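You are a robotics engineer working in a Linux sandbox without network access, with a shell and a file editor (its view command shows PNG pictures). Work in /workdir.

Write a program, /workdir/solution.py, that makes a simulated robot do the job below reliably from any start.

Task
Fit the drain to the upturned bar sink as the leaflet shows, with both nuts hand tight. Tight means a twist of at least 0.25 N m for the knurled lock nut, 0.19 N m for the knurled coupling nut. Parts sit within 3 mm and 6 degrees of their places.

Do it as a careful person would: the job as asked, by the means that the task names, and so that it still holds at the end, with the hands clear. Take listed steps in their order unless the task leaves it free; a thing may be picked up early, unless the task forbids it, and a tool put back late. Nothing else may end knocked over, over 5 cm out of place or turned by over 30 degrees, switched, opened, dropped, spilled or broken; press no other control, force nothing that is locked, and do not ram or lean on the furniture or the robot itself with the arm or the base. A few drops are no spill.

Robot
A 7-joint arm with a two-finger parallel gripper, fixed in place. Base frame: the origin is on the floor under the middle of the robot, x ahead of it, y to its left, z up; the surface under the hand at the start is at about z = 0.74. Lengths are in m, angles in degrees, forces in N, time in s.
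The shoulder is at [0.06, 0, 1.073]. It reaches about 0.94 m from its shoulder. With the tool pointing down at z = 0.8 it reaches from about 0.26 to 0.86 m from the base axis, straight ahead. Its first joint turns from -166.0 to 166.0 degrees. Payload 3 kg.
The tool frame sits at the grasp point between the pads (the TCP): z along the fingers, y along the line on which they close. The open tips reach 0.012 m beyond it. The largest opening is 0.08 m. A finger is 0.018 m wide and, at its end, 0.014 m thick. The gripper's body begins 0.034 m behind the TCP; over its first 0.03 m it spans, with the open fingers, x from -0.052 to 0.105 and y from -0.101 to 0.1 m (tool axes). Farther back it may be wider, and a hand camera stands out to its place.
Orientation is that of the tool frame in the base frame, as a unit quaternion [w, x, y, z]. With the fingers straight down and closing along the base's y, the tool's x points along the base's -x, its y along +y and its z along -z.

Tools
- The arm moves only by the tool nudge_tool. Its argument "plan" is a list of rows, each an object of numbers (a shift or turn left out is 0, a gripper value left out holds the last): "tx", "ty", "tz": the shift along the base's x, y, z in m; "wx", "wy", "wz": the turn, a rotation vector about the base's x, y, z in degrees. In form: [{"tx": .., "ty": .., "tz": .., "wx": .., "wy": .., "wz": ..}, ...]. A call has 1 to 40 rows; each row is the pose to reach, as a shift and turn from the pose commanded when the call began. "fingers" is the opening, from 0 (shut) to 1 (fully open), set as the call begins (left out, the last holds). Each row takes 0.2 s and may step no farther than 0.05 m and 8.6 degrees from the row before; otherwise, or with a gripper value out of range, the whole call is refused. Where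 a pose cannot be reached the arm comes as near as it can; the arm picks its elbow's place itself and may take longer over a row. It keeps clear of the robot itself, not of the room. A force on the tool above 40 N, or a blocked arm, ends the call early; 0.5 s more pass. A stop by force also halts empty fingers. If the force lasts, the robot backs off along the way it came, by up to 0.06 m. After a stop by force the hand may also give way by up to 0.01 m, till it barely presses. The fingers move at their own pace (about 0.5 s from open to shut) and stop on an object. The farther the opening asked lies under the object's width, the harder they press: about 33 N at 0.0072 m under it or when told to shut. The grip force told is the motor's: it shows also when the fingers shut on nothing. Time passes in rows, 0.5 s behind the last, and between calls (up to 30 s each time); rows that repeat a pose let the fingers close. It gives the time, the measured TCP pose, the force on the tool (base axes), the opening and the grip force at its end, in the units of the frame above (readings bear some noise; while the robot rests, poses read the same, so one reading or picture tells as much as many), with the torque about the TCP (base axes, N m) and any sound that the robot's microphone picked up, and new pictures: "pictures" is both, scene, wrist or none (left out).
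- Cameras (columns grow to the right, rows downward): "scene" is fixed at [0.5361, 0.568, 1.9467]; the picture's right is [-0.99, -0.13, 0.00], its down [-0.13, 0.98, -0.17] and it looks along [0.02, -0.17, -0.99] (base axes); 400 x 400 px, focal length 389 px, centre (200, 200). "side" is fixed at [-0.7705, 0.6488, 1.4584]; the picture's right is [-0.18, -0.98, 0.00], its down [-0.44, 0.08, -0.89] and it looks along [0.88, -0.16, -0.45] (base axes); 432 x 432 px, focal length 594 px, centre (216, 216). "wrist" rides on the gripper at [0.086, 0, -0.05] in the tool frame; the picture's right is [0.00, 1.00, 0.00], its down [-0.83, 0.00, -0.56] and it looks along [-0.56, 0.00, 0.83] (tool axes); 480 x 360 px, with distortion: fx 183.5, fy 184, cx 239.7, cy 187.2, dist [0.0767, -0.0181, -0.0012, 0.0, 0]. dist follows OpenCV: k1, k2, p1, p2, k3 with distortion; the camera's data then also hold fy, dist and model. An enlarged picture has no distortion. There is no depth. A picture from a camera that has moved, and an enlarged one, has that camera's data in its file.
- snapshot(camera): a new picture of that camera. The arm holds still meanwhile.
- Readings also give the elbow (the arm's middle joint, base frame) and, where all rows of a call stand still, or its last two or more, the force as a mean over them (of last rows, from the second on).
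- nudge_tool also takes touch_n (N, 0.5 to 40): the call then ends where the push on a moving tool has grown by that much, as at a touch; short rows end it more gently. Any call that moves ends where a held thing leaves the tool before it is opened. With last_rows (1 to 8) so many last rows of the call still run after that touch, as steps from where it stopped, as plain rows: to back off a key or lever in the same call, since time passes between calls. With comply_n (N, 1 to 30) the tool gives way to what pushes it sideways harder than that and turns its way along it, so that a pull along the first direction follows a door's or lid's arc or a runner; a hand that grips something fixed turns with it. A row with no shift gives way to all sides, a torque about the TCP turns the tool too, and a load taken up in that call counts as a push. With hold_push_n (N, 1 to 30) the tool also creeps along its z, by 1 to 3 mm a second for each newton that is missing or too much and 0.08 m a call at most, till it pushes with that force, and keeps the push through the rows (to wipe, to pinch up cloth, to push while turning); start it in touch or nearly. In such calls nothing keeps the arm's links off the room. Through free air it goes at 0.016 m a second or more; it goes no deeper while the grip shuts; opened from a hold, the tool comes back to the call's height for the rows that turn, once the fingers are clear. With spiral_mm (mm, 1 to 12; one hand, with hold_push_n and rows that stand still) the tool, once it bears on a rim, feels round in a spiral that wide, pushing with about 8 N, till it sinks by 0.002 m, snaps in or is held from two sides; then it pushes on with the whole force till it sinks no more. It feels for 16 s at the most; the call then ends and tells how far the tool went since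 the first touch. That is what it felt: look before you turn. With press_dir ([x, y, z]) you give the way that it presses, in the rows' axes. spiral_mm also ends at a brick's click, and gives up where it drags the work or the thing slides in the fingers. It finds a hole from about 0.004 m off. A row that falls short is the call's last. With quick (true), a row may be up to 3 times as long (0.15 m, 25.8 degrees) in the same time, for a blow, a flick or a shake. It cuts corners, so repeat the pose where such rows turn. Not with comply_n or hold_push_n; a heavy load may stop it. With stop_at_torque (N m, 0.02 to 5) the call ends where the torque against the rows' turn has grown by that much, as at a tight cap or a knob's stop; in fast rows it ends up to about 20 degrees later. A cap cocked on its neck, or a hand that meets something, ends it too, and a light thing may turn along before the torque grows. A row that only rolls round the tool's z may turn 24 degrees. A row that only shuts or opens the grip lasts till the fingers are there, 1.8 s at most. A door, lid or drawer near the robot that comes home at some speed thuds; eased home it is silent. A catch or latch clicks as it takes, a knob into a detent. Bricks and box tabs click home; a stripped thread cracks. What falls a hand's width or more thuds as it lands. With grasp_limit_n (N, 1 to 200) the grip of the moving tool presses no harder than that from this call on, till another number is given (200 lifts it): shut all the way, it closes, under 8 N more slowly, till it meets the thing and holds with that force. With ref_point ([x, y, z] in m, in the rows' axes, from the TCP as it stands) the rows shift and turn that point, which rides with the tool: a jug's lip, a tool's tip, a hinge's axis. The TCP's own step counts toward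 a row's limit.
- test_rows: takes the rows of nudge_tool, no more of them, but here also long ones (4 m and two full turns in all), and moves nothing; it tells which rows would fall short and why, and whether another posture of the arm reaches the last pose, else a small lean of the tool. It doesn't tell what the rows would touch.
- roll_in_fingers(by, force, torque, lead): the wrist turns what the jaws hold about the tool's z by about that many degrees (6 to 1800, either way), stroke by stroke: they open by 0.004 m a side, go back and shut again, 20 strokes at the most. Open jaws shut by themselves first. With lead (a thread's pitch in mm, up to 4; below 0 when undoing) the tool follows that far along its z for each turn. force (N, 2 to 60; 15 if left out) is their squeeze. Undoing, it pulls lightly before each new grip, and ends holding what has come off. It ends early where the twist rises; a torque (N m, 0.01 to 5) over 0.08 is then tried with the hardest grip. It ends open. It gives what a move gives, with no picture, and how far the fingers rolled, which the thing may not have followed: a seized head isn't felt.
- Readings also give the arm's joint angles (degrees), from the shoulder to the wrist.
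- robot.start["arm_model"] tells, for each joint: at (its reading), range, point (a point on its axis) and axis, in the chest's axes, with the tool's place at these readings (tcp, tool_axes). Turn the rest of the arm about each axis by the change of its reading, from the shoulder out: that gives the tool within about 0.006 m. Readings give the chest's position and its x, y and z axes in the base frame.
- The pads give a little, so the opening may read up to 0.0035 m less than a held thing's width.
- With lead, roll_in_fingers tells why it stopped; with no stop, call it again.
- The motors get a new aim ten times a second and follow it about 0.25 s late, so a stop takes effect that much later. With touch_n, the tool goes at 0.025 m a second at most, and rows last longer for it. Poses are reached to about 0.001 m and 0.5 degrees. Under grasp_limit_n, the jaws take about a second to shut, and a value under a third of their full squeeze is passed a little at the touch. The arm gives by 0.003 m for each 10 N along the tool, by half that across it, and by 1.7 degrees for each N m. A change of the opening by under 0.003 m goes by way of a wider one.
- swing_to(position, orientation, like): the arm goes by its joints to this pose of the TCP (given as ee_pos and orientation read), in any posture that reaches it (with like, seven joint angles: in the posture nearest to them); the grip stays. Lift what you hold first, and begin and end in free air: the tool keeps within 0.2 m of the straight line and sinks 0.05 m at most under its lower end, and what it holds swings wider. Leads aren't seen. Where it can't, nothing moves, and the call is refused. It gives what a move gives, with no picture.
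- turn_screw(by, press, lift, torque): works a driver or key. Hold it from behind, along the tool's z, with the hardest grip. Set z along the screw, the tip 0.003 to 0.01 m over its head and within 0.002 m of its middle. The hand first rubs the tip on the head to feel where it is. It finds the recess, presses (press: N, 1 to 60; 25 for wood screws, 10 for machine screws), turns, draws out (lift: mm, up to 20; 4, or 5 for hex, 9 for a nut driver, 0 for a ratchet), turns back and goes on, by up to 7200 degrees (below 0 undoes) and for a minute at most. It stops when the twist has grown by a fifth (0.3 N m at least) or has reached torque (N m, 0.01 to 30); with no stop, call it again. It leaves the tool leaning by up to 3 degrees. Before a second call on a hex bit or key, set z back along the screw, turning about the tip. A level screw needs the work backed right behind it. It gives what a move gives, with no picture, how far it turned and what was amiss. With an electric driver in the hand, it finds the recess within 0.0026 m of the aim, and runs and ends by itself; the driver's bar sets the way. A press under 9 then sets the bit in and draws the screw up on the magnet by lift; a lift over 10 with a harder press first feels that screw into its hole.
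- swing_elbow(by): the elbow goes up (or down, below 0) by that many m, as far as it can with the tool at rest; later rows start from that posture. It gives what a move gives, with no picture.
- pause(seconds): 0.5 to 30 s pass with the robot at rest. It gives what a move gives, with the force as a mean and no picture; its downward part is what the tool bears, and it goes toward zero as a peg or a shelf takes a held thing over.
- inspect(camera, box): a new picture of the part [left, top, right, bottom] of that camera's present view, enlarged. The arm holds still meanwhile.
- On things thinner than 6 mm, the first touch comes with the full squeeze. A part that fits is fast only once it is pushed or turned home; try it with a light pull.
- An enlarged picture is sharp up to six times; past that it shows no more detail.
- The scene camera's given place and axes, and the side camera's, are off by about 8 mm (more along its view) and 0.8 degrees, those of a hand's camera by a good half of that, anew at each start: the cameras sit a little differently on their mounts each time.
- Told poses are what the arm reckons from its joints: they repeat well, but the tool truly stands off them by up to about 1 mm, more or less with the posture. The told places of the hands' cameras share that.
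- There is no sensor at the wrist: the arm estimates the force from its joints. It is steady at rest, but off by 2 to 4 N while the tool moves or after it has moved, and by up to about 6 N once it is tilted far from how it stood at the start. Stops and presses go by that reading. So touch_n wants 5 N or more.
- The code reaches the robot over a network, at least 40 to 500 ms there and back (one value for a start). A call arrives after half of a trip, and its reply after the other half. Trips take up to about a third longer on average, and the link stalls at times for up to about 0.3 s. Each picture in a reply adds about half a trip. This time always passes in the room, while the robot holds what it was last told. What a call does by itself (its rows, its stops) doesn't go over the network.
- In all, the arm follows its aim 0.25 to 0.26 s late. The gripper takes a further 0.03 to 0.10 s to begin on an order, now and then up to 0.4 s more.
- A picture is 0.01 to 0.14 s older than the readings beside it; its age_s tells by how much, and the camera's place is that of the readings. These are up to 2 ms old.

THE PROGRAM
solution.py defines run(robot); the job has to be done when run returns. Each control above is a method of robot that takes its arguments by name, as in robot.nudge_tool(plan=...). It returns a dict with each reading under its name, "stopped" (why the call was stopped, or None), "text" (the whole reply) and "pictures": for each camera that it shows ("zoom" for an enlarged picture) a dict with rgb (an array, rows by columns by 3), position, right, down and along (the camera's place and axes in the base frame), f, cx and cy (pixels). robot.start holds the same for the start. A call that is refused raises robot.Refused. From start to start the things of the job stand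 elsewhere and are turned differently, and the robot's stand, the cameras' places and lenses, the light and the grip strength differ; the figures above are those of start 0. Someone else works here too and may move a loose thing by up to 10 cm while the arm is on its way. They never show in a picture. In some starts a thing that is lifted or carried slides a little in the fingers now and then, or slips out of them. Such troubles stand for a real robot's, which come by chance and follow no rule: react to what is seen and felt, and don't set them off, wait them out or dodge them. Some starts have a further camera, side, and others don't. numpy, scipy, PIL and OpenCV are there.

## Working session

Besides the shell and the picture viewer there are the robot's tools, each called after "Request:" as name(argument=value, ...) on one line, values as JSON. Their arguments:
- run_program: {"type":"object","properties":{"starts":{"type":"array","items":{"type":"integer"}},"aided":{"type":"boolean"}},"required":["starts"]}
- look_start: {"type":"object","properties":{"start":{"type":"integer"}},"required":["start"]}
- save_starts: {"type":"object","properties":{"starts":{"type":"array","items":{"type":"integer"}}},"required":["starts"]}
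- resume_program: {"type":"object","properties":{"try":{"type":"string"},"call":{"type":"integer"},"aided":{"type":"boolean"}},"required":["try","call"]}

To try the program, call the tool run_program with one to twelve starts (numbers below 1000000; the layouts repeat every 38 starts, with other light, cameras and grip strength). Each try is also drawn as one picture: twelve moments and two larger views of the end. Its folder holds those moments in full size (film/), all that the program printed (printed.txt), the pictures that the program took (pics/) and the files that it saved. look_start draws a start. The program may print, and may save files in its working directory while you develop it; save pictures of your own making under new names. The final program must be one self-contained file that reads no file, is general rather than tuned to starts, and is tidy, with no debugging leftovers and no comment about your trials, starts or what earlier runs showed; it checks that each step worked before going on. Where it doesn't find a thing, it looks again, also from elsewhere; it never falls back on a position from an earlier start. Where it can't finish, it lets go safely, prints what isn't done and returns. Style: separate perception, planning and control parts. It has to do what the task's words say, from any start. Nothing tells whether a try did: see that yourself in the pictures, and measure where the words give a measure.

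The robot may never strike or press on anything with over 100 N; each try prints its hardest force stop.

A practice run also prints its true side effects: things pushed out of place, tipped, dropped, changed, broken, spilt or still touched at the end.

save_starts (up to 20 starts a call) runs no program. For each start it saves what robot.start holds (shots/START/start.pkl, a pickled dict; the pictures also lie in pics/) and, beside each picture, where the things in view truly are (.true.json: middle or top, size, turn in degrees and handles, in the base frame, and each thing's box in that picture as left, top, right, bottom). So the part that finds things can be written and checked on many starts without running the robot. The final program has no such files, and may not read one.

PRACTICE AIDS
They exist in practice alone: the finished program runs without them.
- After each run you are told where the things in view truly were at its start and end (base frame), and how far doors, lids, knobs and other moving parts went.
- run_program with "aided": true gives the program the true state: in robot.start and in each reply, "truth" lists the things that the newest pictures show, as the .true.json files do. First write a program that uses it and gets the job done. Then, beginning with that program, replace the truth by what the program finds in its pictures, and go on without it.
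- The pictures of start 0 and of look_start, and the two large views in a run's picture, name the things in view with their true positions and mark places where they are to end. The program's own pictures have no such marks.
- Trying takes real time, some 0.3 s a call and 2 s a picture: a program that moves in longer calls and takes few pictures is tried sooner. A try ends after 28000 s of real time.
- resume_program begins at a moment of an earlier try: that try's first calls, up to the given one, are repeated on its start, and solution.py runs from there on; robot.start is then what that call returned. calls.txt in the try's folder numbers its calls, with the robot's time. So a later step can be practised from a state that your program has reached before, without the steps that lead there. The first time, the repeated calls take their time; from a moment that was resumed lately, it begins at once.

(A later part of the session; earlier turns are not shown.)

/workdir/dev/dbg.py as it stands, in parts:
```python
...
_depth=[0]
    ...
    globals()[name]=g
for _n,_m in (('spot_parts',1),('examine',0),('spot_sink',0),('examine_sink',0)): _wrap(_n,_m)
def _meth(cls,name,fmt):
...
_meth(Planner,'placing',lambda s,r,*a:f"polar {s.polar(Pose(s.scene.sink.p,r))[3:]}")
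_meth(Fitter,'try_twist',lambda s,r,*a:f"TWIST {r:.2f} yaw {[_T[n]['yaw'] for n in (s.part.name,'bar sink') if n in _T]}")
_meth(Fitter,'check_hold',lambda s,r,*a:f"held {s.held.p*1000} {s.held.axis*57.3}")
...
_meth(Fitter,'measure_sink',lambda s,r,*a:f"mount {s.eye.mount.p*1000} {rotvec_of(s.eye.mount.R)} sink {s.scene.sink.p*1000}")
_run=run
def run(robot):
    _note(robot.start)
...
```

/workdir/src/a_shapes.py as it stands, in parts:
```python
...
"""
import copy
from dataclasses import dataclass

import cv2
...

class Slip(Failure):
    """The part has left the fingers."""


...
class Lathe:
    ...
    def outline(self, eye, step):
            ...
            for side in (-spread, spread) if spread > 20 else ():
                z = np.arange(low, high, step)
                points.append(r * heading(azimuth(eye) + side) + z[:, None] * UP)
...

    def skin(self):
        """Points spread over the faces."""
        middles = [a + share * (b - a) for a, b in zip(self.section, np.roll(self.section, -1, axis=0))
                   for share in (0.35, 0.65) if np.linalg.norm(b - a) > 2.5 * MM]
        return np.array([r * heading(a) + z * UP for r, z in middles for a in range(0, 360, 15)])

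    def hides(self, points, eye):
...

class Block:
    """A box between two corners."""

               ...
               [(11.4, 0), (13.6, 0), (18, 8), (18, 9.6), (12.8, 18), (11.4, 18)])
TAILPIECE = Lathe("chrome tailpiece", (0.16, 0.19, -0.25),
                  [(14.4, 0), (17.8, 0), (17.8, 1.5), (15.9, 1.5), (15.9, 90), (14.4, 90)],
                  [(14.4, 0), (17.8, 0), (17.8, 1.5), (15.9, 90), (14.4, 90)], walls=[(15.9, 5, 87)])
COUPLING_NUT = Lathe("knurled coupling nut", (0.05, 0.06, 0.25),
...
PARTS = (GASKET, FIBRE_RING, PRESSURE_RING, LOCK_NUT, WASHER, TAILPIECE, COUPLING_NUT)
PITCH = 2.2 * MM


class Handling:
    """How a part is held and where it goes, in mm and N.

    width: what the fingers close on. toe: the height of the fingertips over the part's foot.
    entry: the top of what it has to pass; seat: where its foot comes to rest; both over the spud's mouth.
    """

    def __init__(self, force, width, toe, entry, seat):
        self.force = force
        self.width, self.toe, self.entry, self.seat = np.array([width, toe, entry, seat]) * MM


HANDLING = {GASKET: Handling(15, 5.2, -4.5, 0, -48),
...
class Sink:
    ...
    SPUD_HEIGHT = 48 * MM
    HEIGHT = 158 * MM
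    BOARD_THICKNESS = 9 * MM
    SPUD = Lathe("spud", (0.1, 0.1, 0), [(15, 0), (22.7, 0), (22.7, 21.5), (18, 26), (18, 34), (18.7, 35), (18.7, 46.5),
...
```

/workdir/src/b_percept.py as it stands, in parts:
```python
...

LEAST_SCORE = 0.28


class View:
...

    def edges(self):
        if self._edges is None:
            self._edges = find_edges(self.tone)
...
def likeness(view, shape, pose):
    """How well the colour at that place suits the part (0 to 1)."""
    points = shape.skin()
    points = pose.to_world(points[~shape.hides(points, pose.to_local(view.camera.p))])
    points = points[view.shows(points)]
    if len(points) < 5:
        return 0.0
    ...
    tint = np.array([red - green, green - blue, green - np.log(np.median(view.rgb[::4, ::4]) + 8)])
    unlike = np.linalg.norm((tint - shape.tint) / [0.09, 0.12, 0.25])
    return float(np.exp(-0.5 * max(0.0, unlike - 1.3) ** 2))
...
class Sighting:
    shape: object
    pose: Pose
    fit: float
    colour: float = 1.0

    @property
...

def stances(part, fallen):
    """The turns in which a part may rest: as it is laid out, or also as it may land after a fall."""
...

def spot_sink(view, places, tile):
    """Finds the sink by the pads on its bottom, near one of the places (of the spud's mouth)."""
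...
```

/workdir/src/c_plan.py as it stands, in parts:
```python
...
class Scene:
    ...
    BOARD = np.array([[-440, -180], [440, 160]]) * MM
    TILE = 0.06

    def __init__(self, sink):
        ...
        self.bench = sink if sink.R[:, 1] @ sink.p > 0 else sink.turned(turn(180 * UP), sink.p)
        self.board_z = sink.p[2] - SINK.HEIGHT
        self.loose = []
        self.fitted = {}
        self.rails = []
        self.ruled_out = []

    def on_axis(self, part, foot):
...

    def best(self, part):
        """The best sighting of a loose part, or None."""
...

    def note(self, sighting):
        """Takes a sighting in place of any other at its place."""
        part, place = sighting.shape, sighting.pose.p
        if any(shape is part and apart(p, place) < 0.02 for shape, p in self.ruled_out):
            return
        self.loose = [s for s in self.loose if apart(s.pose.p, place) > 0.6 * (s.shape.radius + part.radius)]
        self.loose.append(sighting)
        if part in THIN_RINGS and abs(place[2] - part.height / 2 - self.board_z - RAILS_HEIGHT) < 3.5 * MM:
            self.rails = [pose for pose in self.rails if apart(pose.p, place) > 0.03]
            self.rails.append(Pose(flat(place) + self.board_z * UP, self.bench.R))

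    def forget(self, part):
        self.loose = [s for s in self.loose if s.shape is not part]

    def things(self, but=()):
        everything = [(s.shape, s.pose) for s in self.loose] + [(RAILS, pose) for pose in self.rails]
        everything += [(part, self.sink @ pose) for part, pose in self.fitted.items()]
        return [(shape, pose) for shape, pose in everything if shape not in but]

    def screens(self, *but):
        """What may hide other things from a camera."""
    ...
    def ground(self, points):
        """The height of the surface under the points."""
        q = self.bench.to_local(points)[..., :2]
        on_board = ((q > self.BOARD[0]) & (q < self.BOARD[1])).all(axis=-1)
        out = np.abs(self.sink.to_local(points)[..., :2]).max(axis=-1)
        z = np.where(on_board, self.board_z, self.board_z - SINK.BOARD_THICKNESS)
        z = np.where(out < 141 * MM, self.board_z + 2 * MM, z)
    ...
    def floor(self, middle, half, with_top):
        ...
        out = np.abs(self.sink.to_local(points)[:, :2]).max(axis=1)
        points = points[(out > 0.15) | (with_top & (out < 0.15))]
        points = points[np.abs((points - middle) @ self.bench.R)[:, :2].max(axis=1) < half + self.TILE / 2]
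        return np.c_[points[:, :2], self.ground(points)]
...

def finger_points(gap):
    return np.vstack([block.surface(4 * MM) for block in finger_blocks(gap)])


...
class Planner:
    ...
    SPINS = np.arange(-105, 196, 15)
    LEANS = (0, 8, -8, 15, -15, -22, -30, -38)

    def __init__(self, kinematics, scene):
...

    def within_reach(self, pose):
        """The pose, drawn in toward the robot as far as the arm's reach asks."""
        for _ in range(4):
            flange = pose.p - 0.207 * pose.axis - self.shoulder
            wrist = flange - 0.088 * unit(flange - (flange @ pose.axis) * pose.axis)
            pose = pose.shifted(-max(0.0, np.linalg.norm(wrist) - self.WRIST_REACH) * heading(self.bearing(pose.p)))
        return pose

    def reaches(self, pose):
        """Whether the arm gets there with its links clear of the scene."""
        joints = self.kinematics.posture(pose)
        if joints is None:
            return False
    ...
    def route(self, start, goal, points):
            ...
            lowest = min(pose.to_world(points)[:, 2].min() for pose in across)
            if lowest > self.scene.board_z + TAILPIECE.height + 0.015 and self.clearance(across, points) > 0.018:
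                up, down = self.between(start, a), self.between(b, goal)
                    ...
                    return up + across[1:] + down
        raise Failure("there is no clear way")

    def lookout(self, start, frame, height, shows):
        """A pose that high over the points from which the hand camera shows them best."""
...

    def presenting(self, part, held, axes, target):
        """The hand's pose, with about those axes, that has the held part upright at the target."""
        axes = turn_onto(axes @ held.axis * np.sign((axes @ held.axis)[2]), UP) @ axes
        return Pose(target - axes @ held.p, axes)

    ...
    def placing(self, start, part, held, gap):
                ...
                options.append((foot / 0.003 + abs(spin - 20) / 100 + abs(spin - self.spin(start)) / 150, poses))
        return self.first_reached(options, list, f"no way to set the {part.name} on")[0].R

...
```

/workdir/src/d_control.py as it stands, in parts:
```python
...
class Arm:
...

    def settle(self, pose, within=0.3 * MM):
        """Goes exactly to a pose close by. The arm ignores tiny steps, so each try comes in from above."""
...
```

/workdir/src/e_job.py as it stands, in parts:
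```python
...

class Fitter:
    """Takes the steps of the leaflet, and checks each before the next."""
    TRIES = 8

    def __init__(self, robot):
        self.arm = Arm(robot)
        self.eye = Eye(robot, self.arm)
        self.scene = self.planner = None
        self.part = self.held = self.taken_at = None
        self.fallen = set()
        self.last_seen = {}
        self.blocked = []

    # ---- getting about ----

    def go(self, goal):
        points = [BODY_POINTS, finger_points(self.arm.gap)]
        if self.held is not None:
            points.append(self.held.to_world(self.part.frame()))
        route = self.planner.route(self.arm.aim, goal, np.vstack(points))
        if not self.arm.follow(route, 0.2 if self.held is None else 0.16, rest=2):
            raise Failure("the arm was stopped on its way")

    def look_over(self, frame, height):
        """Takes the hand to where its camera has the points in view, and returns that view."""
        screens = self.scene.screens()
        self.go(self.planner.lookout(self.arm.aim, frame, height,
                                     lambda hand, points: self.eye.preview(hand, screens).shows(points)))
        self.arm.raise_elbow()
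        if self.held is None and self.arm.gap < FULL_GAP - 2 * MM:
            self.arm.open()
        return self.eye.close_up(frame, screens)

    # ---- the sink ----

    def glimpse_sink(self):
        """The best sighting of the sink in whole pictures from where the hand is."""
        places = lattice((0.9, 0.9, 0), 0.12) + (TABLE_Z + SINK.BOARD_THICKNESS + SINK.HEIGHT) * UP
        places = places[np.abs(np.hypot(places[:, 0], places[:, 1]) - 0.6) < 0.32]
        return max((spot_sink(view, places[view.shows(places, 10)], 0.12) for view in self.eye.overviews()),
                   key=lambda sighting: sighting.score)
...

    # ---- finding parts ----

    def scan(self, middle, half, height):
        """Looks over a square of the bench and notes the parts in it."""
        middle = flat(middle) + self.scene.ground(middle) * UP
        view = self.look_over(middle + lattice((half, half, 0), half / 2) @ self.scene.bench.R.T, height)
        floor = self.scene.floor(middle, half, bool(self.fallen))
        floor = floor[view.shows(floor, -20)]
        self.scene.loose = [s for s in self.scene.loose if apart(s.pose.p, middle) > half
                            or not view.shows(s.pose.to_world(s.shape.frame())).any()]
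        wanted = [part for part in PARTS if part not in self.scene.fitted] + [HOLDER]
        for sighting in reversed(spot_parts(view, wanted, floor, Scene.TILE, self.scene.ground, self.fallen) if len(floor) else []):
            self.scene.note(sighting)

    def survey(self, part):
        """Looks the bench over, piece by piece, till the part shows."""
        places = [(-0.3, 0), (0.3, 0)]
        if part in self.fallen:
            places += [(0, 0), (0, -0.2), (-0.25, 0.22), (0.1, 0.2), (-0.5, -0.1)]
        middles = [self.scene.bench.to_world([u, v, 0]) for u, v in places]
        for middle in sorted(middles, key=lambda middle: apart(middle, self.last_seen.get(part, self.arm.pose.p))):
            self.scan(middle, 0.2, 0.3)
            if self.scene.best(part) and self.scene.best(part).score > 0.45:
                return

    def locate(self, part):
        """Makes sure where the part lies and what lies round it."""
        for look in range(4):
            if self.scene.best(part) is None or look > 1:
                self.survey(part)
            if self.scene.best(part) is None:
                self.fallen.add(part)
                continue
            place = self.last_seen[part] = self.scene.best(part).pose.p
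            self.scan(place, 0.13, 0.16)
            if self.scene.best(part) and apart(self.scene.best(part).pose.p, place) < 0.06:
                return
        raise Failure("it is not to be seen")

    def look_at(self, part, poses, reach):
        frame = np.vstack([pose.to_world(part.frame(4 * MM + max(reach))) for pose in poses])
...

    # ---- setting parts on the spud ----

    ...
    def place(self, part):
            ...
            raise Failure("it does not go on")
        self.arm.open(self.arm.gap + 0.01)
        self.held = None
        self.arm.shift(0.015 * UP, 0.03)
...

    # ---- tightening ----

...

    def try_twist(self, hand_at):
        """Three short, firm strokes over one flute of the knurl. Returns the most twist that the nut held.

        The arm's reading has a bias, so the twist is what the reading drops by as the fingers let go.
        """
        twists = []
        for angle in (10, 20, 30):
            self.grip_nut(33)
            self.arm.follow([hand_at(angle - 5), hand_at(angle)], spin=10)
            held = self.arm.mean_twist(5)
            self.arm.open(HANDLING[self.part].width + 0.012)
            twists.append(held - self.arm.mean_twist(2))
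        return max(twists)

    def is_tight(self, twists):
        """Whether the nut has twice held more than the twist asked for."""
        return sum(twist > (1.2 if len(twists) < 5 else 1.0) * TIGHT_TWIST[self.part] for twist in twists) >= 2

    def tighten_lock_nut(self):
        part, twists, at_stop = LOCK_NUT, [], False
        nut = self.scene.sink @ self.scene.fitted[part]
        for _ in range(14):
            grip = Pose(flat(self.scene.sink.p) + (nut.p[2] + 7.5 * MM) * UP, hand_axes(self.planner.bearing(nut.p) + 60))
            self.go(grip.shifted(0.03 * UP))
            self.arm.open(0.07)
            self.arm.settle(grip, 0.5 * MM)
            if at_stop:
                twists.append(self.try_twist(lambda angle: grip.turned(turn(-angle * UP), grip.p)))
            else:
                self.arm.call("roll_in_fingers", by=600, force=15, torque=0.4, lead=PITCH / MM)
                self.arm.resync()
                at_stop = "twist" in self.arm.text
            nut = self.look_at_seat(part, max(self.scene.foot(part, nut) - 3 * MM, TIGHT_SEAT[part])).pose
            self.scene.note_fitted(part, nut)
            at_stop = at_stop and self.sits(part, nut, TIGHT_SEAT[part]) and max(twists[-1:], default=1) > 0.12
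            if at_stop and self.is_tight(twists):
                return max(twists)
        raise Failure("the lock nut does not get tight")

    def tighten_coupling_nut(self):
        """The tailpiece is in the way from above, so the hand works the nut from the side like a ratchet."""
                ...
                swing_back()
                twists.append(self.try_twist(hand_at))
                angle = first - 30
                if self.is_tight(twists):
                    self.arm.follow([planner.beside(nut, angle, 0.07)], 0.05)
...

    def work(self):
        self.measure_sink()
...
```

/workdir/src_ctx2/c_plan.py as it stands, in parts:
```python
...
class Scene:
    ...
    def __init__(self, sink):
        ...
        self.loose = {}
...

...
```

```bash
cd /workdir && cp -r src /tmp/src_022 && python3 - <<'EOF'
import re
def sub(path,old,new,count=1):
    s=open(path).read(); assert s.count(old)>=1,(path,old[:60]); open(path,'w').write(s.replace(old,new,count))
A='src/a_shapes.py'
sub(A,"z = np.arange(low, high, step)","z = np.arange(low, high, 1.6 * step)")
sub(A,'''    def skin(self):
        """Points spread over the faces."""
        middles = [a + share * (b - a) for a, b in zip(self.section, np.roll(self.section, -1, axis=0))
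                   for share in (0.35, 0.65) if np.linalg.norm(b - a) > 2.5 * MM]
        return np.array([r * heading(a) + z * UP for r, z in middles for a in range(0, 360, 15)])
''','''    def swatch(self, eye):
        """Points on the faces that the eye (own frame) sees, and the tint that they have."""
        middles = [a + share * (b - a) for a, b in zip(self.section, np.roll(self.section, -1, axis=0))
                   for share in (0.35, 0.65) if np.linalg.norm(b - a) > 2.5 * MM]
        points = np.array([r * heading(a) + z * UP for r, z in middles for a in range(0, 360, 15)])
        return points[~self.hides(points, eye)], self.tint
''')
sub(A,'''class Block:
''','''class Tube(Lathe):
    """A chrome tube. Its wall mirrors what is round it, so it is told by its dark mouth where that shows."""
    MOUTH_TINT = np.array([0.15, 0.18, -0.9])

    def swatch(self, eye):
        end = np.sign(eye[2]) * self.height / 2 * UP
        if angle_between(eye - end, end) > 60:
            return super().swatch(eye)
        return np.array([end + share * self.bore * heading(a) for share in (0.35, 0.7) for a in range(0, 360, 30)]), self.MOUTH_TINT


class Block:
''')
sub(A,'''TAILPIECE = Lathe("chrome tailpiece", (0.16, 0.19, -0.25),
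                  [(14.4, 0), (17.8, 0), (17.8, 1.5), (15.9, 1.5), (15.9, 90), (14.4, 90)],
                  [(14.4, 0),''','''TAILPIECE = Tube("chrome tailpiece", (0.14, 0.15, -0.2),
                 [(14.4, 0), (17.8, 0), (17.8, 1.5), (15.9, 1.5), (15.9, 90), (14.4, 90)],
                 [(14.4, 0),''')
sub(A,'''PITCH = 2.2 * MM
''','''PITCH = 2.2 * MM


def top_side(part, pose):
    """The direction in which the part's top lies. The wide rings are the same from both sides."""
    return -pose.axis if part in WIDE_RINGS and pose.axis[2] < 0 else pose.axis


def tilt(part, pose):
    return angle_between(top_side(part, pose), UP)


def has_toppled(part, pose):
    return tilt(part, pose) > 40
''')
B='src/b_percept.py'
sub(B,'''    def edges(self):
''','''    def holds(self, part, pose):
        """Whether most of the part is in view."""
        return self.shows(pose.to_world(part.frame())).mean() > 0.7

    def edges(self):
''')
sub(B,'''    points = shape.skin()
    points = pose.to_world(points[~shape.hides(points, pose.to_local(view.camera.p))])
    points = points[view.shows(points)]
''','''    points, wanted = shape.swatch(pose.to_local(view.camera.p))
    points = pose.to_world(points)
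    points = points[view.shows(points)]
''')
sub(B,"(tint - shape.tint)","(tint - wanted)")
s=open(B).read()
a=s.index('def stances(part, fallen):'); b=s.index('def spot_sink(')
s=s[:a]+'''def examine_both_ways(view, part, poses, reach):
    """The same for a part that may lie the other way round."""
    seen = examine(view, part, poses, reach)
    if part in WIDE_RINGS:
        return seen
    other = examine(view, part, [seen.pose @ Pose(np.zeros(3), turn([180, 0, 0]))], [3 * MM] * 3)
    return max(seen, other, key=lambda sighting: sighting.fit)


def stances(part, fallen):
    """The turns in which a part may rest: as it is laid out, or also as it may land after a fall."""
    tips = [(0, 0)]
    if fallen and part not in THIN_RINGS:
        side = {TAILPIECE: 91.2, WASHER: 66}.get(part, 90)
        tips += [(side, yaw) for yaw in range(0, 360 if part is WASHER else 180, 10 if part is TAILPIECE else 20)]
        tips += [(180, 0)] * (part not in WIDE_RINGS)
    return [turn(tip * heading(yaw)) for tip, yaw in tips]


def spot_part(view, part, floor, tile, ground, fallen):
    """Where a part may be near the floor, a list of points with tile between them, on the ground's height."""
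    peaks = []
    for point in floor:
        for stance in stances(part, fallen):
            pose = Pose(point + part.depth(stance[:, 2]) * UP, stance)
            step = max(2 * MM, 1.6 / view.scale(pose.p))
            shifts = lattice((0.6 * tile, 0.6 * tile, 0), step)
            scores = agreement([view], part, pose, shifts, 0.6 * step, 5 * MM)
            peaks.append((scores.max(), pose.shifted(shifts[scores.argmax()])))
    peaks = [(score * (0.3 + 0.7 * likeness(view, part, pose)), pose) for score, pose in peaks
             if score > 0.12 and view.holds(part, pose)]
    tried = []
    for score, pose in sorted(peaks, key=lambda peak: -peak[0]):
        if score > 0.1 and len(tried) < 3 + 4 * fallen and not any(alike(pose, other) for other in tried):
            tried.append(pose)
    return [examine(view, part, rests(view, part, pose, ground), (8 * MM, 8 * MM, 0)) for pose in tried]


def rests(view, part, pose, ground):
    """How a part that shows at the pose may truly rest: on the ground there, tipped over an edge, or on rails."""
    sight = (view.camera.p - pose.p) / (view.camera.p - pose.p)[2]
    pose = pose.shifted((ground(pose.p) + part.depth(pose.axis) - pose.p[2]) * sight)
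    poses = [pose] + [pose.shifted(RAILS_HEIGHT * sight)] * (part in THIN_RINGS)
    heights = ground(pose.to_world(part.frame(5 * MM)))
    if has_toppled(part, pose):
        poses += [pose.turned(turn(yaw * UP), pose.p) for yaw in (-8, -4, 4, 8)]
    elif np.ptp(heights) > 5 * MM and part is not TAILPIECE:
        poses += leaning(pose.shifted((heights.max() - ground(pose.p)) * sight), [15])
    return poses


def alike(a, b):
    return np.linalg.norm(a.p - b.p) < 15 * MM and angle_between(a.axis, b.axis) < 30


def clash(a, b):
    """Whether two sightings cannot both be true."""
    return a.shape is b.shape or apart(a.pose.p, b.pose.p) < 0.6 * (a.shape.radius + b.shape.radius)


'''+s[b:]
open(B,'w').write(s)

C='src/c_plan.py'
sub(C,'''        self.loose = []
        self.fitted = {}
        self.rails = []
        self.ruled_out = []
''','''        self.loose = {}
        self.fitted = {}
        self.rails = []
''')
sub(C,'''    TILE = 0.06
''','''    TABLE = np.array([[-800, -225], [455, 500]]) * MM
    TILE = 0.06
''')
sub(C,'''        self.board_z = sink.p[2] - SINK.HEIGHT
''','''        self.board_z = sink.p[2] - SINK.HEIGHT
        self.over_parts = self.board_z + TAILPIECE.height + 0.015
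''')
s=open(C).read()
a=s.index('    def best(self, part):'); b=s.index('    def screens(self')
s=s[:a]+'''    def note(self, sighting):
        """Takes a sighting of a loose part in place of those that it contradicts."""
        part, place = sighting.shape, sighting.pose.p
        self.loose = {shape: old for shape, old in self.loose.items() if not clash(old, sighting)}
        self.loose[part] = sighting
        if part in THIN_RINGS and abs(place[2] - part.height / 2 - self.board_z - RAILS_HEIGHT) < 3.5 * MM:
            self.rails = [pose for pose in self.rails if apart(pose.p, place) > 0.03]
            self.rails.append(Pose(flat(place) + self.board_z * UP, self.bench.R))

    def things(self, but=()):
        everything = [(part, seen.pose) for part, seen in self.loose.items()] + [(RAILS, pose) for pose in self.rails]
        everything += [(part, self.sink @ pose) for part, pose in self.fitted.items()]
        return [(shape, pose) for shape, pose in everything if shape not in but]

    def within(self, points, bounds, margin=0.0):
        q = self.bench.to_local(points)[..., :2]
        return ((q > bounds[0] + margin) & (q < bounds[1] - margin)).all(axis=-1)

'''+s[b:]
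open(C,'w').write(s)
sub(C,'''        q = self.bench.to_local(points)[..., :2]
        on_board = ((q > self.BOARD[0]) & (q < self.BOARD[1])).all(axis=-1)
        out = np.abs(self.sink.to_local(points)[..., :2]).max(axis=-1)
        z = np.where(on_board, self.board_z,''','''        out = np.abs(self.sink.to_local(points)[..., :2]).max(axis=-1)
        z = np.where(self.within(points, self.BOARD), self.board_z,''')
sub(C,'''        points = points[(out > 0.15) | (with_top & (out < 0.15))]
''','''        points = points[((out > 0.15) | with_top) & self.within(points, self.TABLE, -self.TILE / 2)]
''')
sub(C,'''    pose: Pose
    opening: float
''','''    pose: Pose
    width: float
    opening: float
''')
sub(C,"    LEANS = (0, 8, -8, 15, -15, -22, -30, -38)\n","    LEANS = (0, 8, -8, 15, -15, 22, -22, -30, -38, -46, -54, -62)\n")
sub(C,'''    def within_reach(self, pose):
        """The pose, drawn in toward the robot as far as the arm's reach asks."""
        for _ in range(4):
            flange = pose.p - 0.207 * pose.axis - self.shoulder
            wrist = flange - 0.088 * unit(flange - (flange @ pose.axis) * pose.axis)
            pose = pose.shifted(-max(0.0, np.linalg.norm(wrist) - self.WRIST_REACH) * heading(self.bearing(pose.p)))
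        return pose

    def reaches(self, pose):
        """Whether the arm gets there with its links clear of the scene."""
        joints = self.kinematics.posture(pose)
''','''    def overreach(self, pose):
        """How much farther from the shoulder the wrist would have to be than it easily goes."""
        flange = pose.p - 0.207 * pose.axis - self.shoulder
        wrist = flange - 0.088 * unit(flange - (flange @ pose.axis) * pose.axis)
        return max(0.0, np.linalg.norm(wrist) - self.WRIST_REACH)

    def within_reach(self, pose):
        """The pose, drawn in toward the robot as far as the arm's reach asks."""
        for _ in range(4):
            pose = pose.shifted(-self.overreach(pose) * heading(self.bearing(pose.p)))
        return pose

    def reaches(self, pose):
        """Whether the arm gets there with its links clear of the scene."""
        joints = self.kinematics.posture(pose) if self.overreach(pose) < 0.012 else None
''')
sub(C,"if lowest > self.scene.board_z + TAILPIECE.height + 0.015 and","if lowest > self.scene.over_parts and")
s=open(C).read()
a=s.index('    def lookout(self'); b=s.index('    def presenting(self')
s=s[:a]+'''    def lookout(self, start, target, height, shown):
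        """A pose that high over the target for the hand camera. shown tells what share a pose has in view."""
        options, points = [], hand_points(FULL_GAP)
        for spin in (0, 45, -45, 90, -90, 135, 180):
            yaw = self.bearing(target) + spin
            pose = Pose(target + height * UP + (0.064 - 0.45 * height) * heading(yaw), hand_axes(yaw))
            while self.clearance([self.within_reach(pose)], points) < 0.025:
                pose = pose.shifted(0.01 * UP)
            pose = self.within_reach(pose)
            cost = (5 * (1 - shown(pose)) + np.linalg.norm(pose.p - target) / height
                    + abs(spin) / 400 + abs(spin - self.spin(start)) / 600)
            options.append((cost, pose))
        return self.first_reached(options, lambda pose: [pose], "there is no place to look from")

    def first_reached(self, options, poses_of, trouble):
        for _, option in sorted(options, key=lambda option: option[0]):
            if all(self.reaches(pose) for pose in poses_of(option)):
                return option
        raise Failure(trouble)

    def grasps_from_above(self, part, pose):
        """Ways to take a part that stands the right way up, each with its cost."""
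        handling = HANDLING[part]
        axis = top_side(part, pose) if tilt(part, pose) > 5 else UP
        offsets = np.array([-1, 1]) * (part.radius - handling.width / 2) if part is GASKET else [0.0]
        for spin in self.SPINS:
            for lean in self.LEANS:
                R = turn_onto(UP, axis) @ hand_axes(self.bearing(pose.p) + spin, lean)
                for offset in offsets:
                    hand = Pose(pose.p + (handling.toe + tip_depth(lean) - part.height / 2) * axis + offset * R[:, 1], R)
                    hover = hand.shifted((part.height - handling.toe + 0.022) * axis)
                    for cost, play in [(0, 6 * MM)] if part is GASKET else [(0, 14 * MM), (0.7, 7 * MM)]:
                        yield cost + abs(lean) / 10, Grasp(hand, handling.width, handling.width + play, hover)

    def grasps_across(self, part, pose):
        """Ways to take a part that has toppled, each with its cost: the less the hand can then turn it up, the more."""
        width, least, most = (HANDLING[part].width, -79, 40) if part is TAILPIECE else (2 * part.radius, -50, 22)
        hold = pose.to_world(max(0.0, part.height / 2 - 0.022) * UP)
        ground = pose.p[2] - part.depth(pose.axis)
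        for spin in np.arange(-112, 204, 7):
            yaw = self.bearing(hold) + spin
            ahead, aside = pose.axis @ heading(yaw), abs(pose.axis @ heading(yaw + 90))
            either_way = part in WIDE_RINGS or tilt(part, pose) > 150
            for lean in self.LEANS if aside < 0.35 else ():
                sweep = max(lean - least, most - lean) if either_way else lean - least if ahead < 0 else most - lean
                hand = Pose(flat(hold) + max(hold[2], ground + tip_depth(lean) + 1.5 * MM) * UP, hand_axes(yaw, lean))
                cost = max(0, min(90, tilt(part, pose)) - sweep) / 4 + abs(lean) / 30 + 10 * aside
                yield cost, Grasp(hand, width, width + 0.016, hand.shifted((part.radius + 0.03) * UP))

    def grasp(self, start, part, pose, shunned=()):
        """The best way to take the part. shunned: hand poses that were blocked."""
        options = []
        for cost, grasp in (self.grasps_across if has_toppled(part, pose) else self.grasps_from_above)(part, pose):
            hand, spin = grasp.pose, self.spin(grasp.pose)
            body_room = self.clearance([hand], BODY_POINTS) if self.overreach(hand) < 0.012 else 0
            if body_room < 4 * MM:
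                continue
            room = self.scene.room(hand.to_world(finger_points(grasp.opening)), (part, RAILS) if part is GASKET else (part,))
            cost += (abs(spin - 30) / 150 + abs(spin - self.spin(start)) / 300 + self.overreach(hand) / 0.003
                     + 3 * max(0, 1 - room / 0.007) + 4 * max(0, 1 - body_room / 0.022)
                     + 4 * sum(abs(hand.R[:, 1] @ other.R[:, 1]) > 0.9 for other in shunned))
            if room > 0.5 * MM:
                options.append((cost, grasp))
        return self.first_reached(options, lambda grasp: [grasp.pose, grasp.hover], "there is no way to take it")

    def setting_up(self, start, part, held, gap):
        """The hand's pose that sets a toppled part on a free spot of the board, as upright as the hand can lean."""
        stands = []
        for lean in range(-79, 41, 2):
            hand = Pose(np.zeros(3), hand_axes(0, lean))
            rest = part.depth((hand @ held).axis) - (hand @ held).p[2]
            height = max(rest, MM - hand.to_world(finger_points(gap))[:, 2].min(),
                         6 * MM - hand.to_world(BODY_POINTS)[:, 2].min())
            if height < rest + 5 * MM:
                stands.append((tilt(part, hand @ held), lean, height))
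        if not stands:
            raise Failure("it cannot be set up from this hold")
        _, lean, height = min(stands)
        options, points = [], hand_points(gap + 0.012)
        for spot in self.scene.floor(start.p, 0.8, False):
            if self.scene.within(spot, Scene.BOARD, 0.05) and self.scene.room(spot[None] + 0.02 * UP) > 0.06:
                for swing in (0, -30, 30, -60, -90):
                    hand = Pose(spot + height * UP, hand_axes(self.bearing(spot) + (165 if lean < 0 else 15) + swing, lean))
                    room = self.scene.room(hand.to_world(points))
                    if room > 0.02 and apart(spot, self.shoulder) < 0.76:
                        options.append((apart(spot, start.p) / 0.15 + abs(swing) / 60 + max(0, 2 - room / 0.03), hand))
        return self.first_reached(options, lambda hand: [hand], "there is no free spot to set it up")

'''+s[b:]
s=s.replace('''        axes = turn_onto(axes @ held.axis * np.sign((axes @ held.axis)[2]), UP) @ axes
''','''        axes = turn_onto(top_side(part, Pose(target, axes) @ held), UP) @ axes
''')
s=s.replace('''def finger_points(gap):
    return np.vstack([block.surface(4 * MM) for block in finger_blocks(gap)])
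''','''@functools.lru_cache(maxsize=64)
def finger_points(gap):
    return np.vstack([block.surface(4 * MM) for block in finger_blocks(gap)])


def hand_points(gap):
    return np.vstack([BODY_POINTS, finger_points(gap)])


def tip_depth(lean):
    """How far under the grasp point the fingertips reach when the hand leans."""
    return TIP * np.cos(np.radians(lean)) + 9.5 * MM * abs(np.sin(np.radians(lean)))
''')
s=s.replace('''f"no way to set the {part.name} on")''','''"there is no way to set it on")''')
s+='''
    def pressing(self, part, pose, gap):
        """The hand's way to push the high side of a ring that hangs on the spud outward and down, with one finger."""
        mouth, high = self.scene.sink.p, -unit(flat(top_side(part, pose)))
        bearing = self.bearing(mouth)
        axes = hand_axes(bearing + wrap(2 * (azimuth(high) + 90 - bearing - 20)) / 2 + 20)
        caught = SINK.SHOULDER + part.height
        stations = [(20.3 * MM, 8 * MM), (20.3 * MM, caught), (24.2 * MM, caught - 4.5 * MM),
                    (24.2 * MM, max(HANDLING[part].seat + part.height, -0.042))]
        return [Pose(mouth + (radius - gap / 2) * high + (tips + TIP) * UP, axes) for radius, tips in stations]
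'''
open(C,'w').write(s)
sub(A,"import copy\n","import copy\nimport functools\n")
sub(A,"    HEIGHT = 158 * MM\n","    SHOULDER = -24 * MM\n    HEIGHT = 158 * MM\n")
EOF
tail -c 900 src/c_plan.py | head -20; grep -n "def beside" -A5 src/c_plan.py; head -c 200 src/d_control.py
```

```text
early level to grip a nut from the side, swung round it by the angle."""
        yaw = self.bearing(nut) + angle
        return Pose(nut - back * heading(yaw) + 3 * MM * UP, hand_axes(yaw + 180, -79))



    def pressing(self, part, pose, gap):
        """The hand's way to push the high side of a ring that hangs on the spud outward and down, with one finger."""
        mouth, high = self.scene.sink.p, -unit(flat(top_side(part, pose)))
        bearing = self.bearing(mouth)
        axes = hand_axes(bearing + wrap(2 * (azimuth(high) + 90 - bearing - 20)) / 2 + 20)
        caught = SINK.SHOULDER + part.height
        stations = [(20.3 * MM, 8 * MM), (20.3 * MM, caught), (24.2 * MM, caught - 4.5 * MM),
                    (24.2 * MM, max(HANDLING[part].seat + part.height, -0.042))]
        return [Pose(mouth + (radius - gap / 2) * high + (tips + TIP) * UP, axes) for radius, tips in stations]
357:    def beside(self, nut, angle, back=3 * MM):
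358-        """The hand lying nearly level to grip a nut from the side, swung round it by the angle."""
359-        yaw = self.bearing(nut) + angle
360-        return Pose(nut - back * heading(yaw) + 3 * MM * UP, hand_axes(yaw + 180, -79))
361-
362-
# ======================================================================================
# Control
# ======================================================================================

class Arm:
```

```bash
cd /workdir && python3 - <<'EOF'
def sub(path,old,new,count=1):
    s=open(path).read(); assert s.count(old)>=1,(path,old[:60]); open(path,'w').write(s.replace(old,new,count))
C='src/c_plan.py'
sub(C,"-79))\n\n\n\n    def pressing","-79))\n\n    def pressing")
open(C,'a').write("\n\n")
E='src/e_job.py'
s=open(E).read()

a=s.index('class Fitter:'); b=s.index('    # ---- the sink ----')
s=s[:a]+'''class Fitter:
    """Takes the steps of the leaflet, and checks each before the next."""
    TRIES = 12

    def __init__(self, robot):
        self.arm = Arm(robot)
        self.eye = Eye(robot, self.arm)
        self.scene = self.planner = None
        self.part = self.held = self.taken_at = None
        self.may_have_fallen = False
        self.blocked = []

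    # ---- getting about ----

    def go(self, goal):
        """Takes the hand to the goal. Down among the parts it goes slowly, and stops at a touch."""
        points = hand_points(self.arm.gap)
        if self.held is not None:
            points = np.vstack([points, self.held.to_world(self.part.frame())])
        route = self.planner.route(self.arm.aim, goal, points)
        free = len(route)
        while free and route[free - 1].to_world(points)[:, 2].min() < self.scene.over_parts - 0.01:
            free -= 1
        if not (self.arm.follow(route[:free], 0.2 if self.held is None else 0.16, rest=2)
                and self.arm.follow(route[free:], 0.025, rest=2, touch_n=10)):
            self.blocked.append(goal)
            raise Failure("the arm was stopped on its way")
        self.arm.make_up_miss()

    def look_from(self, hand):
        self.go(hand)
        self.arm.raise_elbow()
        if self.arm.gap < FULL_GAP - 2 * MM:
            self.arm.open()

    def look_at(self, part, poses, reach, fit=examine):
        frame = np.vstack([pose.to_world(part.frame(4 * MM + max(reach))) for pose in poses])
        return fit(self.eye.close_up(frame, self.scene.screens(part)), part, poses, reach)

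'''+s[b:]

a=s.index('    # ---- finding parts ----'); b=s.index('    # ---- setting parts on the spud ----')
s=s[:a]+'''    # ---- finding parts ----

    def is_astray(self, part):
        return self.may_have_fallen and part is self.part

    def confirm(self, guess, reach):
        """Takes a close look at a part that seems to be there."""
        part, pose = guess.shape, guess.pose
        poses = [pose]
        if has_toppled(part, pose):
            poses += [pose.turned(turn(yaw * UP), pose.p) for yaw in (-10, -5, 5, 10)]
        elif part is not TAILPIECE:
            poses += leaning(Pose(pose.p, turn_onto(top_side(part, pose), UP) @ pose.R), [15])
        return self.look_at(part, poses, reach, examine_both_ways if self.is_astray(part) else examine)

    def scan(self, middle, half, height):
        """Looks over a square of the bench and notes the parts in it."""
        scene, screens = self.scene, self.scene.screens(TAILPIECE)
        middle = flat(middle) + scene.ground(middle) * UP
        square = middle + lattice((half, half, 0), half / 2) @ scene.bench.R.T
        space = np.vstack([square, middle + 0.8 * (square - middle) + TAILPIECE.height * UP])
        self.look_from(self.planner.lookout(self.arm.aim, middle, height,
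                                            lambda hand: self.eye.preview(hand, scene.screens()).shows(space).mean()))
        near, wide = self.eye.close_up(square, screens), self.eye.close_up(space, screens)
        known = [seen for part, seen in scene.loose.items() if wide.holds(part, seen.pose)]
        guesses = [Sighting(seen.shape, seen.pose, 1.0) for seen in known]
        for part in [part for part in PARTS if part not in scene.fitted] + [HOLDER]:
            view, floor = wide if part is TAILPIECE else near, scene.floor(middle, half, self.is_astray(part))
            guesses += spot_part(view, part, floor[view.shows(floor, -20)], Scene.TILE, scene.ground, self.is_astray(part))
        found = []
        for guess in sorted(guesses, key=lambda guess: -guess.score):
            if guess.score > LEAST_SCORE and not any(clash(guess, seen) and seen.score > SURE_SCORE for seen in found):
                found.append(self.confirm(guess, (6 * MM, 6 * MM, 4 * MM)))
        for seen in known:
            del scene.loose[seen.shape]
        for seen in sorted(found, key=lambda seen: seen.score):
            if seen.score > FAIR_SCORE and seen.score > min(SURE_SCORE, scene.loose.get(seen.shape, seen).score - 0.01):
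                scene.note(seen)

    def survey(self, part):
        """Looks the bench over, piece by piece, till the part shows."""
        places = [(-0.3, 0), (0.3, 0)]
        if self.may_have_fallen:
            places += [(0, 0), (0, -0.17), (-0.25, 0.22), (0.1, 0.15), (-0.5, -0.1)]
        first = self.taken_at or self.arm.pose
        for middle in sorted(self.scene.bench.to_world([(u, v, 0) for u, v in places]), key=lambda p: apart(p, first.p)):
            try:
                self.scan(middle, 0.2, 0.3)
            except NoWay:
                continue
            if part in self.scene.loose and self.scene.loose[part].score > SURE_SCORE:
                return

    def locate(self, part):
        """Makes sure where the part lies and what lies round it. Returns whether it was found."""
        loose = lambda: self.scene.loose.get(part)
        for look in range(3):
            if not loose():
                self.survey(part)
            if not loose():
                if self.may_have_fallen:
                    break
                self.may_have_fallen = True
            elif look < 2:
                place = loose().pose.p
                self.scan(place, 0.13, 0.19)
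                if loose() and apart(loose().pose.p, place) < 0.06:
                    break
        return part in self.scene.loose

    # ---- taking parts ----

    def approach(self, part):
        """Brings the open fingers over the part and measures it from there. Returns the grasp."""
        seen = self.scene.loose[part]
        grasp = self.planner.grasp(self.arm.aim, part, seen.pose, self.blocked)
        for _ in range(4):
            self.go(grasp.hover)
            seen = self.confirm(seen, (9 * MM, 9 * MM, 6 * MM))
            if seen.score < 0.33:
                del self.scene.loose[part]
                raise Failure("it is not where it seemed to be")
            self.scene.note(seen)
            grasp = self.planner.grasp(self.arm.aim, part, seen.pose, self.blocked)
            if (np.linalg.norm(grasp.hover.p - self.arm.aim.p) < 5 * MM
                    and np.linalg.norm(rotvec_of(grasp.hover.R @ self.arm.aim.R.T)) < 8):
                break
        self.go(grasp.hover)
        return grasp

    def pick(self, part):
        handling = HANDLING[part]
        grasp = self.approach(part)
        self.arm.open(grasp.opening)
        self.arm.follow([grasp.pose], 0.012 if part in THIN_RINGS else 0.025, rest=1, touch_n=6)
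        if self.arm.pose.p[2] - grasp.pose.p[2] > 2.5 * MM - min(handling.toe, 0):
            self.blocked.append(grasp.pose)
            raise Failure("the fingers met something on the way down")
        self.arm.grip(handling.force)
        if not 0.6 * grasp.width < self.arm.gap < grasp.opening - MM:
            self.arm.open(grasp.opening)
            raise Failure("the fingers did not close on it")
        self.held, self.taken_at = self.arm.pose.inverse() @ self.scene.loose.pop(part).pose, self.arm.pose
        if has_toppled(part, self.arm.pose @ self.held):
            self.held = self.held.turned(turn_onto(self.held.axis, self.held.axis * [1, 0, 1]), np.zeros(3))
        if not self.arm.follow([grasp.hover], 0.025, touch_n=15):
            raise Failure("it does not come up")

    def check_hold(self):
        """Measures how the part sits in the fingers."""
        hand, part = self.arm.pose, self.part
        if self.arm.gap < 0.5 * HANDLING[part].width:
            raise Slip("it is no longer in the fingers")
        pose = hand @ self.held
        for swings, reach in (((0, -8, 8), 4 * MM), (range(-40, 41, 10), 12 * MM)):
            seen = self.look_at(part, [pose.turned(turn(a * hand.R[:, 1]), pose.p) for a in swings], [reach] * 3)
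            if seen.fit > 0.42:
                break
        if seen.fit < 0.25:
            raise Failure("it cannot be made out in the fingers")
        self.held = hand.inverse() @ seen.pose

    def set_down(self, hand):
        """Lowers the held part till it stands, with the hand at about that pose, and lets go."""
        self.go(hand.shifted(0.02 * UP))
        self.arm.shift(-0.022 * UP, 0.015, touch_n=7)
        self.release()

    def release(self):
        self.arm.open(self.arm.gap + 0.012)
        self.scene.note(Sighting(self.part, self.arm.pose @ self.held, 0.0))
        self.held = None

    def set_up(self, part):
        """Turns a part that has toppled toward upright, as far as one hold allows."""
        self.pick(part)
        self.check_hold()
        self.set_down(self.planner.setting_up(self.arm.aim, part, self.held, self.arm.gap))
        self.arm.shift(0.04 * UP, touch_n=20)

    def let_go(self):
        """After trouble: sets a held part back where it was taken, and lifts the hand clear."""
        if self.held is not None:
            self.may_have_fallen = True
            try:
                self.set_down(self.taken_at)
            except Slip:
                self.held = None
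            except Failure:
                self.arm.shift((self.scene.board_z - self.arm.aim.p[2]) * UP, 0.025, touch_n=7)
                self.release()
        self.arm.open(self.arm.gap + 6 * MM)
        if self.scene and self.planner.clearance([self.arm.pose], hand_points(self.arm.gap)) < 0.06:
            self.arm.shift(0.04 * UP, rest=2, touch_n=20)
        self.arm.resync()

'''+s[b:]

a=s.index('        self.arm.open(self.arm.gap + 0.01)\n        self.held = None'); b=s.index('    # ---- tightening ----')
s=s[:a]+'''        self.release()
        self.arm.shift(0.015 * UP, 0.03)

    def look_at_seat(self, part, seat):
        """Looks at the part on the spud, where its foot is to be at the seat."""
        top = max(HANDLING[part].entry, seat + part.height, 0.0)
        axes = hand_axes(self.planner.bearing(self.scene.sink.p) + np.clip(self.planner.spin(self.arm.aim), -60, 120))
        for _ in range(2):
            self.look_from(Pose(self.scene.sink.p + (top + 0.035) * UP, axes))
            if self.check_sink():
                break
        seen = self.look_at(part, [self.scene.on_axis(part, seat)], (1.5 * MM, 1.5 * MM, 2.5 * MM))
        if not self.sits(seen, seat):
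            tips = [3, 6] if part is TAILPIECE else [7, 14, 22]
            other = self.look_at(part, leaning(self.scene.on_axis(part, seat + 0.014), tips), (4 * MM, 4 * MM, 0.016))
            seen = max(seen, other, key=lambda sighting: sighting.score)
        return seen

    def sits(self, seen, seat):
        part, pose = seen.shape, seen.pose
        return (seen.score > 0.47 and abs(self.scene.foot(part, pose) - seat) < 2.2 * MM
                and apart(pose.p, self.scene.sink.p) < 2.5 * MM and tilt(part, pose) < 4.5)

    def press_down(self, part, pose):
        way = self.planner.pressing(part, pose, 0.07)
        self.go(way[0])
        self.arm.open(0.07)
        self.arm.settle(way[0])
        self.arm.follow(way[1:], 0.012, rest=1, touch_n=10)

    def seat(self, part):
        """Returns whether the part sits in its place. A thin ring that hangs on the spud is pushed down."""
        seat = HANDLING[part].seat
        self.scene.loose.pop(part, None)
        for _ in range(5):
            seen = self.look_at_seat(part, seat)
            if self.sits(seen, seat):
                self.scene.note_fitted(part, seen.pose)
                return True
            if seen.score < LEAST_SCORE or part not in THIN_RINGS:
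                break
            self.press_down(part, seen.pose)
        self.may_have_fallen = True
        if seen.score > FAIR_SCORE:
            self.scene.note(seen)
        return False

    def bring(self, part):
        """One attempt at getting the part to its place. Returns whether it sits there."""
        found = self.locate(part)
        if not found or apart(self.scene.loose[part].pose.p, self.scene.sink.p) < 0.015:
            if self.seat(part):
                return True
            if part not in self.scene.loose:
                raise Failure("it is not to be seen")
        if has_toppled(part, self.scene.loose[part].pose):
            self.set_up(part)
            return False
        self.pick(part)
        self.place(part)
        return self.seat(part)

    def fit(self, part):
        self.part, self.taken_at, self.blocked, self.may_have_fallen = part, None, [], False
        for _ in range(self.TRIES):
            try:
                if self.bring(part):
                    return
            except Failure as trouble:
                print(f"The {part.name}: {trouble}.")
                if isinstance(trouble, Slip):
                    self.held, self.may_have_fallen = None, True
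                self.let_go()
        raise Failure(f"the {part.name} could not be fitted")

'''+s[b:]

a=s.index('    def try_twist(self'); b=s.index('    def tighten_coupling_nut')
s=s[:a]+'''    def try_twist(self, hand_at):
        """Turns the nut with the hardest grip. Returns the twist that it held, and the angle that the hand turned.

        The fingers pass on the most twist where they begin to climb off a flat of the knurl, so it is read there.
        The arm's reading has a bias, so the twist is what the reading drops by as the fingers let go.
        """
        self.grip_nut(33)
        widest = narrowest = self.arm.gap
        for angle in range(3, 49, 3):
            self.arm.follow([hand_at(angle)], rest=1)
            if narrowest < widest - 0.7 * MM and self.arm.gap > narrowest + 0.35 * MM:
                break
            narrowest = self.arm.gap if self.arm.gap > widest else min(narrowest, self.arm.gap)
            widest = max(widest, self.arm.gap)
        held = self.arm.mean_twist(10)
        self.arm.open(HANDLING[self.part].width + 0.012)
        return held - self.arm.mean_twist(3), angle

    def is_tight(self, twists):
        """Whether the nut has twice held more than the twist asked for."""
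        return sum(twist > (1.2 if len(twists) < 5 else 1.0) * TIGHT_TWIST[self.part] for twist in twists) >= 2

    def tighten_lock_nut(self):
        part, twists, at_stop = LOCK_NUT, [], False
        nut = self.scene.sink @ self.scene.fitted[part]
        for _ in range(14):
            grip = Pose(flat(self.scene.sink.p) + (nut.p[2] + 7.5 * MM) * UP, hand_axes(self.planner.bearing(nut.p) + 60))
            self.go(grip.shifted(0.03 * UP))
            self.arm.open(0.07)
            self.arm.settle(grip, 0.5 * MM)
            if at_stop:
                twists.append(self.try_twist(lambda angle: grip.turned(turn(-angle * UP), grip.p))[0])
            else:
                self.arm.call("roll_in_fingers", by=600, force=15, torque=0.4, lead=PITCH / MM)
                self.arm.resync()
                at_stop = "twist" in self.arm.text
            seen = self.look_at_seat(part, max(self.scene.foot(part, nut) - 3 * MM, TIGHT_SEAT[part]))
            if seen.score < FAIR_SCORE:
                raise Failure("it is not to be seen on the spud")
            nut = seen.pose
            self.scene.note_fitted(part, nut)
            at_stop = at_stop and self.sits(seen, TIGHT_SEAT[part]) and max(twists[-1:], default=1) > 0.12
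            if at_stop and self.is_tight(twists):
                return np.mean(sorted(twists)[-2:])
        raise Failure("it does not get tight")

'''+s[b:]
s=s.replace('''                twists.append(self.try_twist(hand_at))
                angle = first - 30
''','''                twist, turned = self.try_twist(hand_at)
                twists.append(twist)
                angle = first - turned
''').replace('''                    return max(twists)
        raise Failure("the coupling nut does not get tight")''','''                    return np.mean(sorted(twists)[-2:])
        raise Failure("it does not get tight")''')
a=s.index('    def work(self):')
s=s[:a]+'''    def tighten(self, part):
        for _ in range(3):
            try:
                return self.tighten_lock_nut() if part is LOCK_NUT else self.tighten_coupling_nut()
            except Failure as trouble:
                print(f"The {part.name}: {trouble}.")
                self.let_go()
                seen = self.look_at_seat(part, TIGHT_SEAT[part])
                if seen.score > FAIR_SCORE:
                    self.scene.note_fitted(part, seen.pose)
        raise Failure(f"the {part.name} could not be tightened")

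    def work(self, to_do):
        """Takes the steps in their order, and strikes each off the list when it is done."""
        self.measure_sink()
        while to_do:
            step, part = to_do[0]
            if step == "fit":
                self.fit(part)
                print(f"The {part.name} is in its place.")
            else:
                print(f"The {part.name} is tight: it held {self.tighten(part):.2f} N m.")
            del to_do[0]
        if not self.sits(self.look_at_seat(COUPLING_NUT, TIGHT_SEAT[COUPLING_NUT]), TIGHT_SEAT[COUPLING_NUT]):
            print("The last look does not show the coupling nut in its place.")
        self.arm.shift(0.03 * UP)


def run(robot):
    to_do = [(step, part) for part in PARTS for step in ("fit", "tighten") if step == "fit" or part in TIGHT_TWIST]
    fitter = Fitter(robot)
    try:
        fitter.work(to_do)
    except Failure as trouble:
        print(f"Stopped: {trouble}.")
        print("Not done:", ", ".join(f"{step} the {part.name}" for step, part in to_do) or "the last look")
        with contextlib.suppress(Failure):
            fitter.let_go()
'''
open(E,'w').write(s)
sub('src/a_shapes.py',"import copy\n","import contextlib\nimport copy\n")
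sub('src/a_shapes.py','''class Slip(Failure):''','''class NoWay(Failure):
    """No pose or path was found; nothing has moved."""


class Slip(Failure):''')
s=open(C).read()
s=s.replace('raise Failure(trouble)','raise NoWay(trouble)').replace('raise Failure("there is no clear way")','raise NoWay("there is no clear way")').replace('raise Failure("it cannot be set up','raise NoWay("it cannot be set up')
open(C,'w').write(s)
sub('src/b_percept.py',"LEAST_SCORE = 0.28\n","LEAST_SCORE, FAIR_SCORE, SURE_SCORE = 0.25, 0.38, 0.55\n")
sub('src/d_control.py','''    def settle(self''','''    def make_up_miss(self):
        """In free air: goes the rest of the way, where a stop has left the commanded pose in doubt."""
        goal = self.aim
        if np.linalg.norm(goal.p - self.pose.p) > 1.6 * MM or np.linalg.norm(rotvec_of(goal.R @ self.pose.R.T)) > 1.2:
            self.hold_still(2)
            self.resync()
            self.follow([goal], 0.05, rest=2)

    def settle(self''')

D='dev/dbg.py'
sub(D,"(('spot_parts',1),('examine',0),","(('examine_both_ways',0),('examine',0),")
sub(D,"_meth(Fitter,'try_twist',lambda s,r,*a:f\"TWIST {r:.2f}","_meth(Fitter,'try_twist',lambda s,r,*a:f\"TWIST {r[0]:.2f} at {r[1]}")
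sub(D,"_run=run\n",'''_sp=spot_part
def spot_part(view,*a):
    _depth[0]+=1; t=_time.time()
    try: r=_sp(view,*a)
    finally: _depth[0]-=1
    L=[s for s in r if s.score>LEAST_SCORE]
    if L: log(f"  spot {_time.time()-t:.1f}s sc {view.scale(L[0].pose.p)*MM:.1f}",'; '.join(f"{s.shape.name[-8:]} {s.fit:.2f}/{s.colour:.1f} {s.pose.p*1000} T{angle_between(s.pose.axis,UP):.0f}" for s in L))
    return r
Fitter.look_at.__defaults__=(examine,)
_meth(Planner,'setting_up',lambda s,r,*a:f"polar {s.polar(r)*[1000,1,1000,1,1,1]} tilt {tilt(a[1],r@a[2]):.0f}")
_meth(Fitter,'scan',lambda s,r,*a:"SCAN "+'; '.join(f"{p.name[-8:]} {x.score:.2f}" for p,x in s.scene.loose.items()))
_run=run
''')
EOF
cat > dev/resume.py <<'EOF'


# ---- development: resume helper ----
def revive(robot, mount, sink, fitted):
    f=Fitter(robot); f.eye.mount=Pose(np.array(mount[0])*MM,turn(mount[1]))
    f.scene=Scene(Pose(np.array(sink)*MM,turn(-45*UP))); f.planner=Planner(f.arm.kinematics,f.scene)
    for p in fitted: f.scene.note_fitted(p,f.scene.on_axis(p,TIGHT_SEAT.get(p,HANDLING[p].seat)))
    return f
EOF
dev/build.sh dev/dbg.py && for s in 6 7 8; do grep -h "measure_sink" runs/022_start$s/log.txt; grep -m1 -A2 "  lower" runs/022_start$s/log.txt | cut -c1-90; done; grep -n " 13[4-9]\.. s" runs/022_start6/calls.txt
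```

```text
  measure_sink 66.8s mount [-4.4 -2.8  3.9] [-0.4 -0.1  0.2] sink [499.2 385.2 906.3]
  lower 5.4s True foot 1.4
   [136] nudge n3 {'fingers': 0.194} p[522.7 372.3 920.2] F[-0.9 -0.2  0.2] Mz0.24 g15.6/0
   [138] nudge n3  p[522.5 372.2 935.2] F[-0.5 -0.2 -1.3] Mz0.02 g15.6/0.0 j3 -10 
  measure_sink 44.3s mount [ 7.8  0.9 -0.7] [-0.3 -0.4  0.4] sink [357.7 456.  907.5]
  lower 5.2s True foot 2.1
   [101] nudge n3 {'fingers': 0.191} p[383.2 454.5 921.2] F[-0.1 -0.2 -2.2] Mz-0.15 g15.5/
   [102] nudge n3  p[383.  454.1 936.2] F[-0.3 -0.1 -1.9] Mz-0.18 g15.5/0.1 j3 -33 
  measure_sink 39.3s mount [-2.   0.5  0.8] [-0.3 -0.5  0.1] sink [357.4 386.  907.8]
  lower 5.4s True foot 1.5
   [81] nudge n3 {'fingers': 0.191} p[383.3 381.1 921.4] F[ 0.9  0.7 -0.3] Mz0.12 g15.3/0.
   [82] nudge n3  p[383.5 381.2 936.3] F[ 0.5  0.3 -1. ] Mz0.04 g15.3/0.1 j3 -6 
54:54 134.2 s nudge_tool
55:55 136.0 s nudge_tool
56:56 137.5 s nudge_tool
57:57 139.1 s nudge_tool
```

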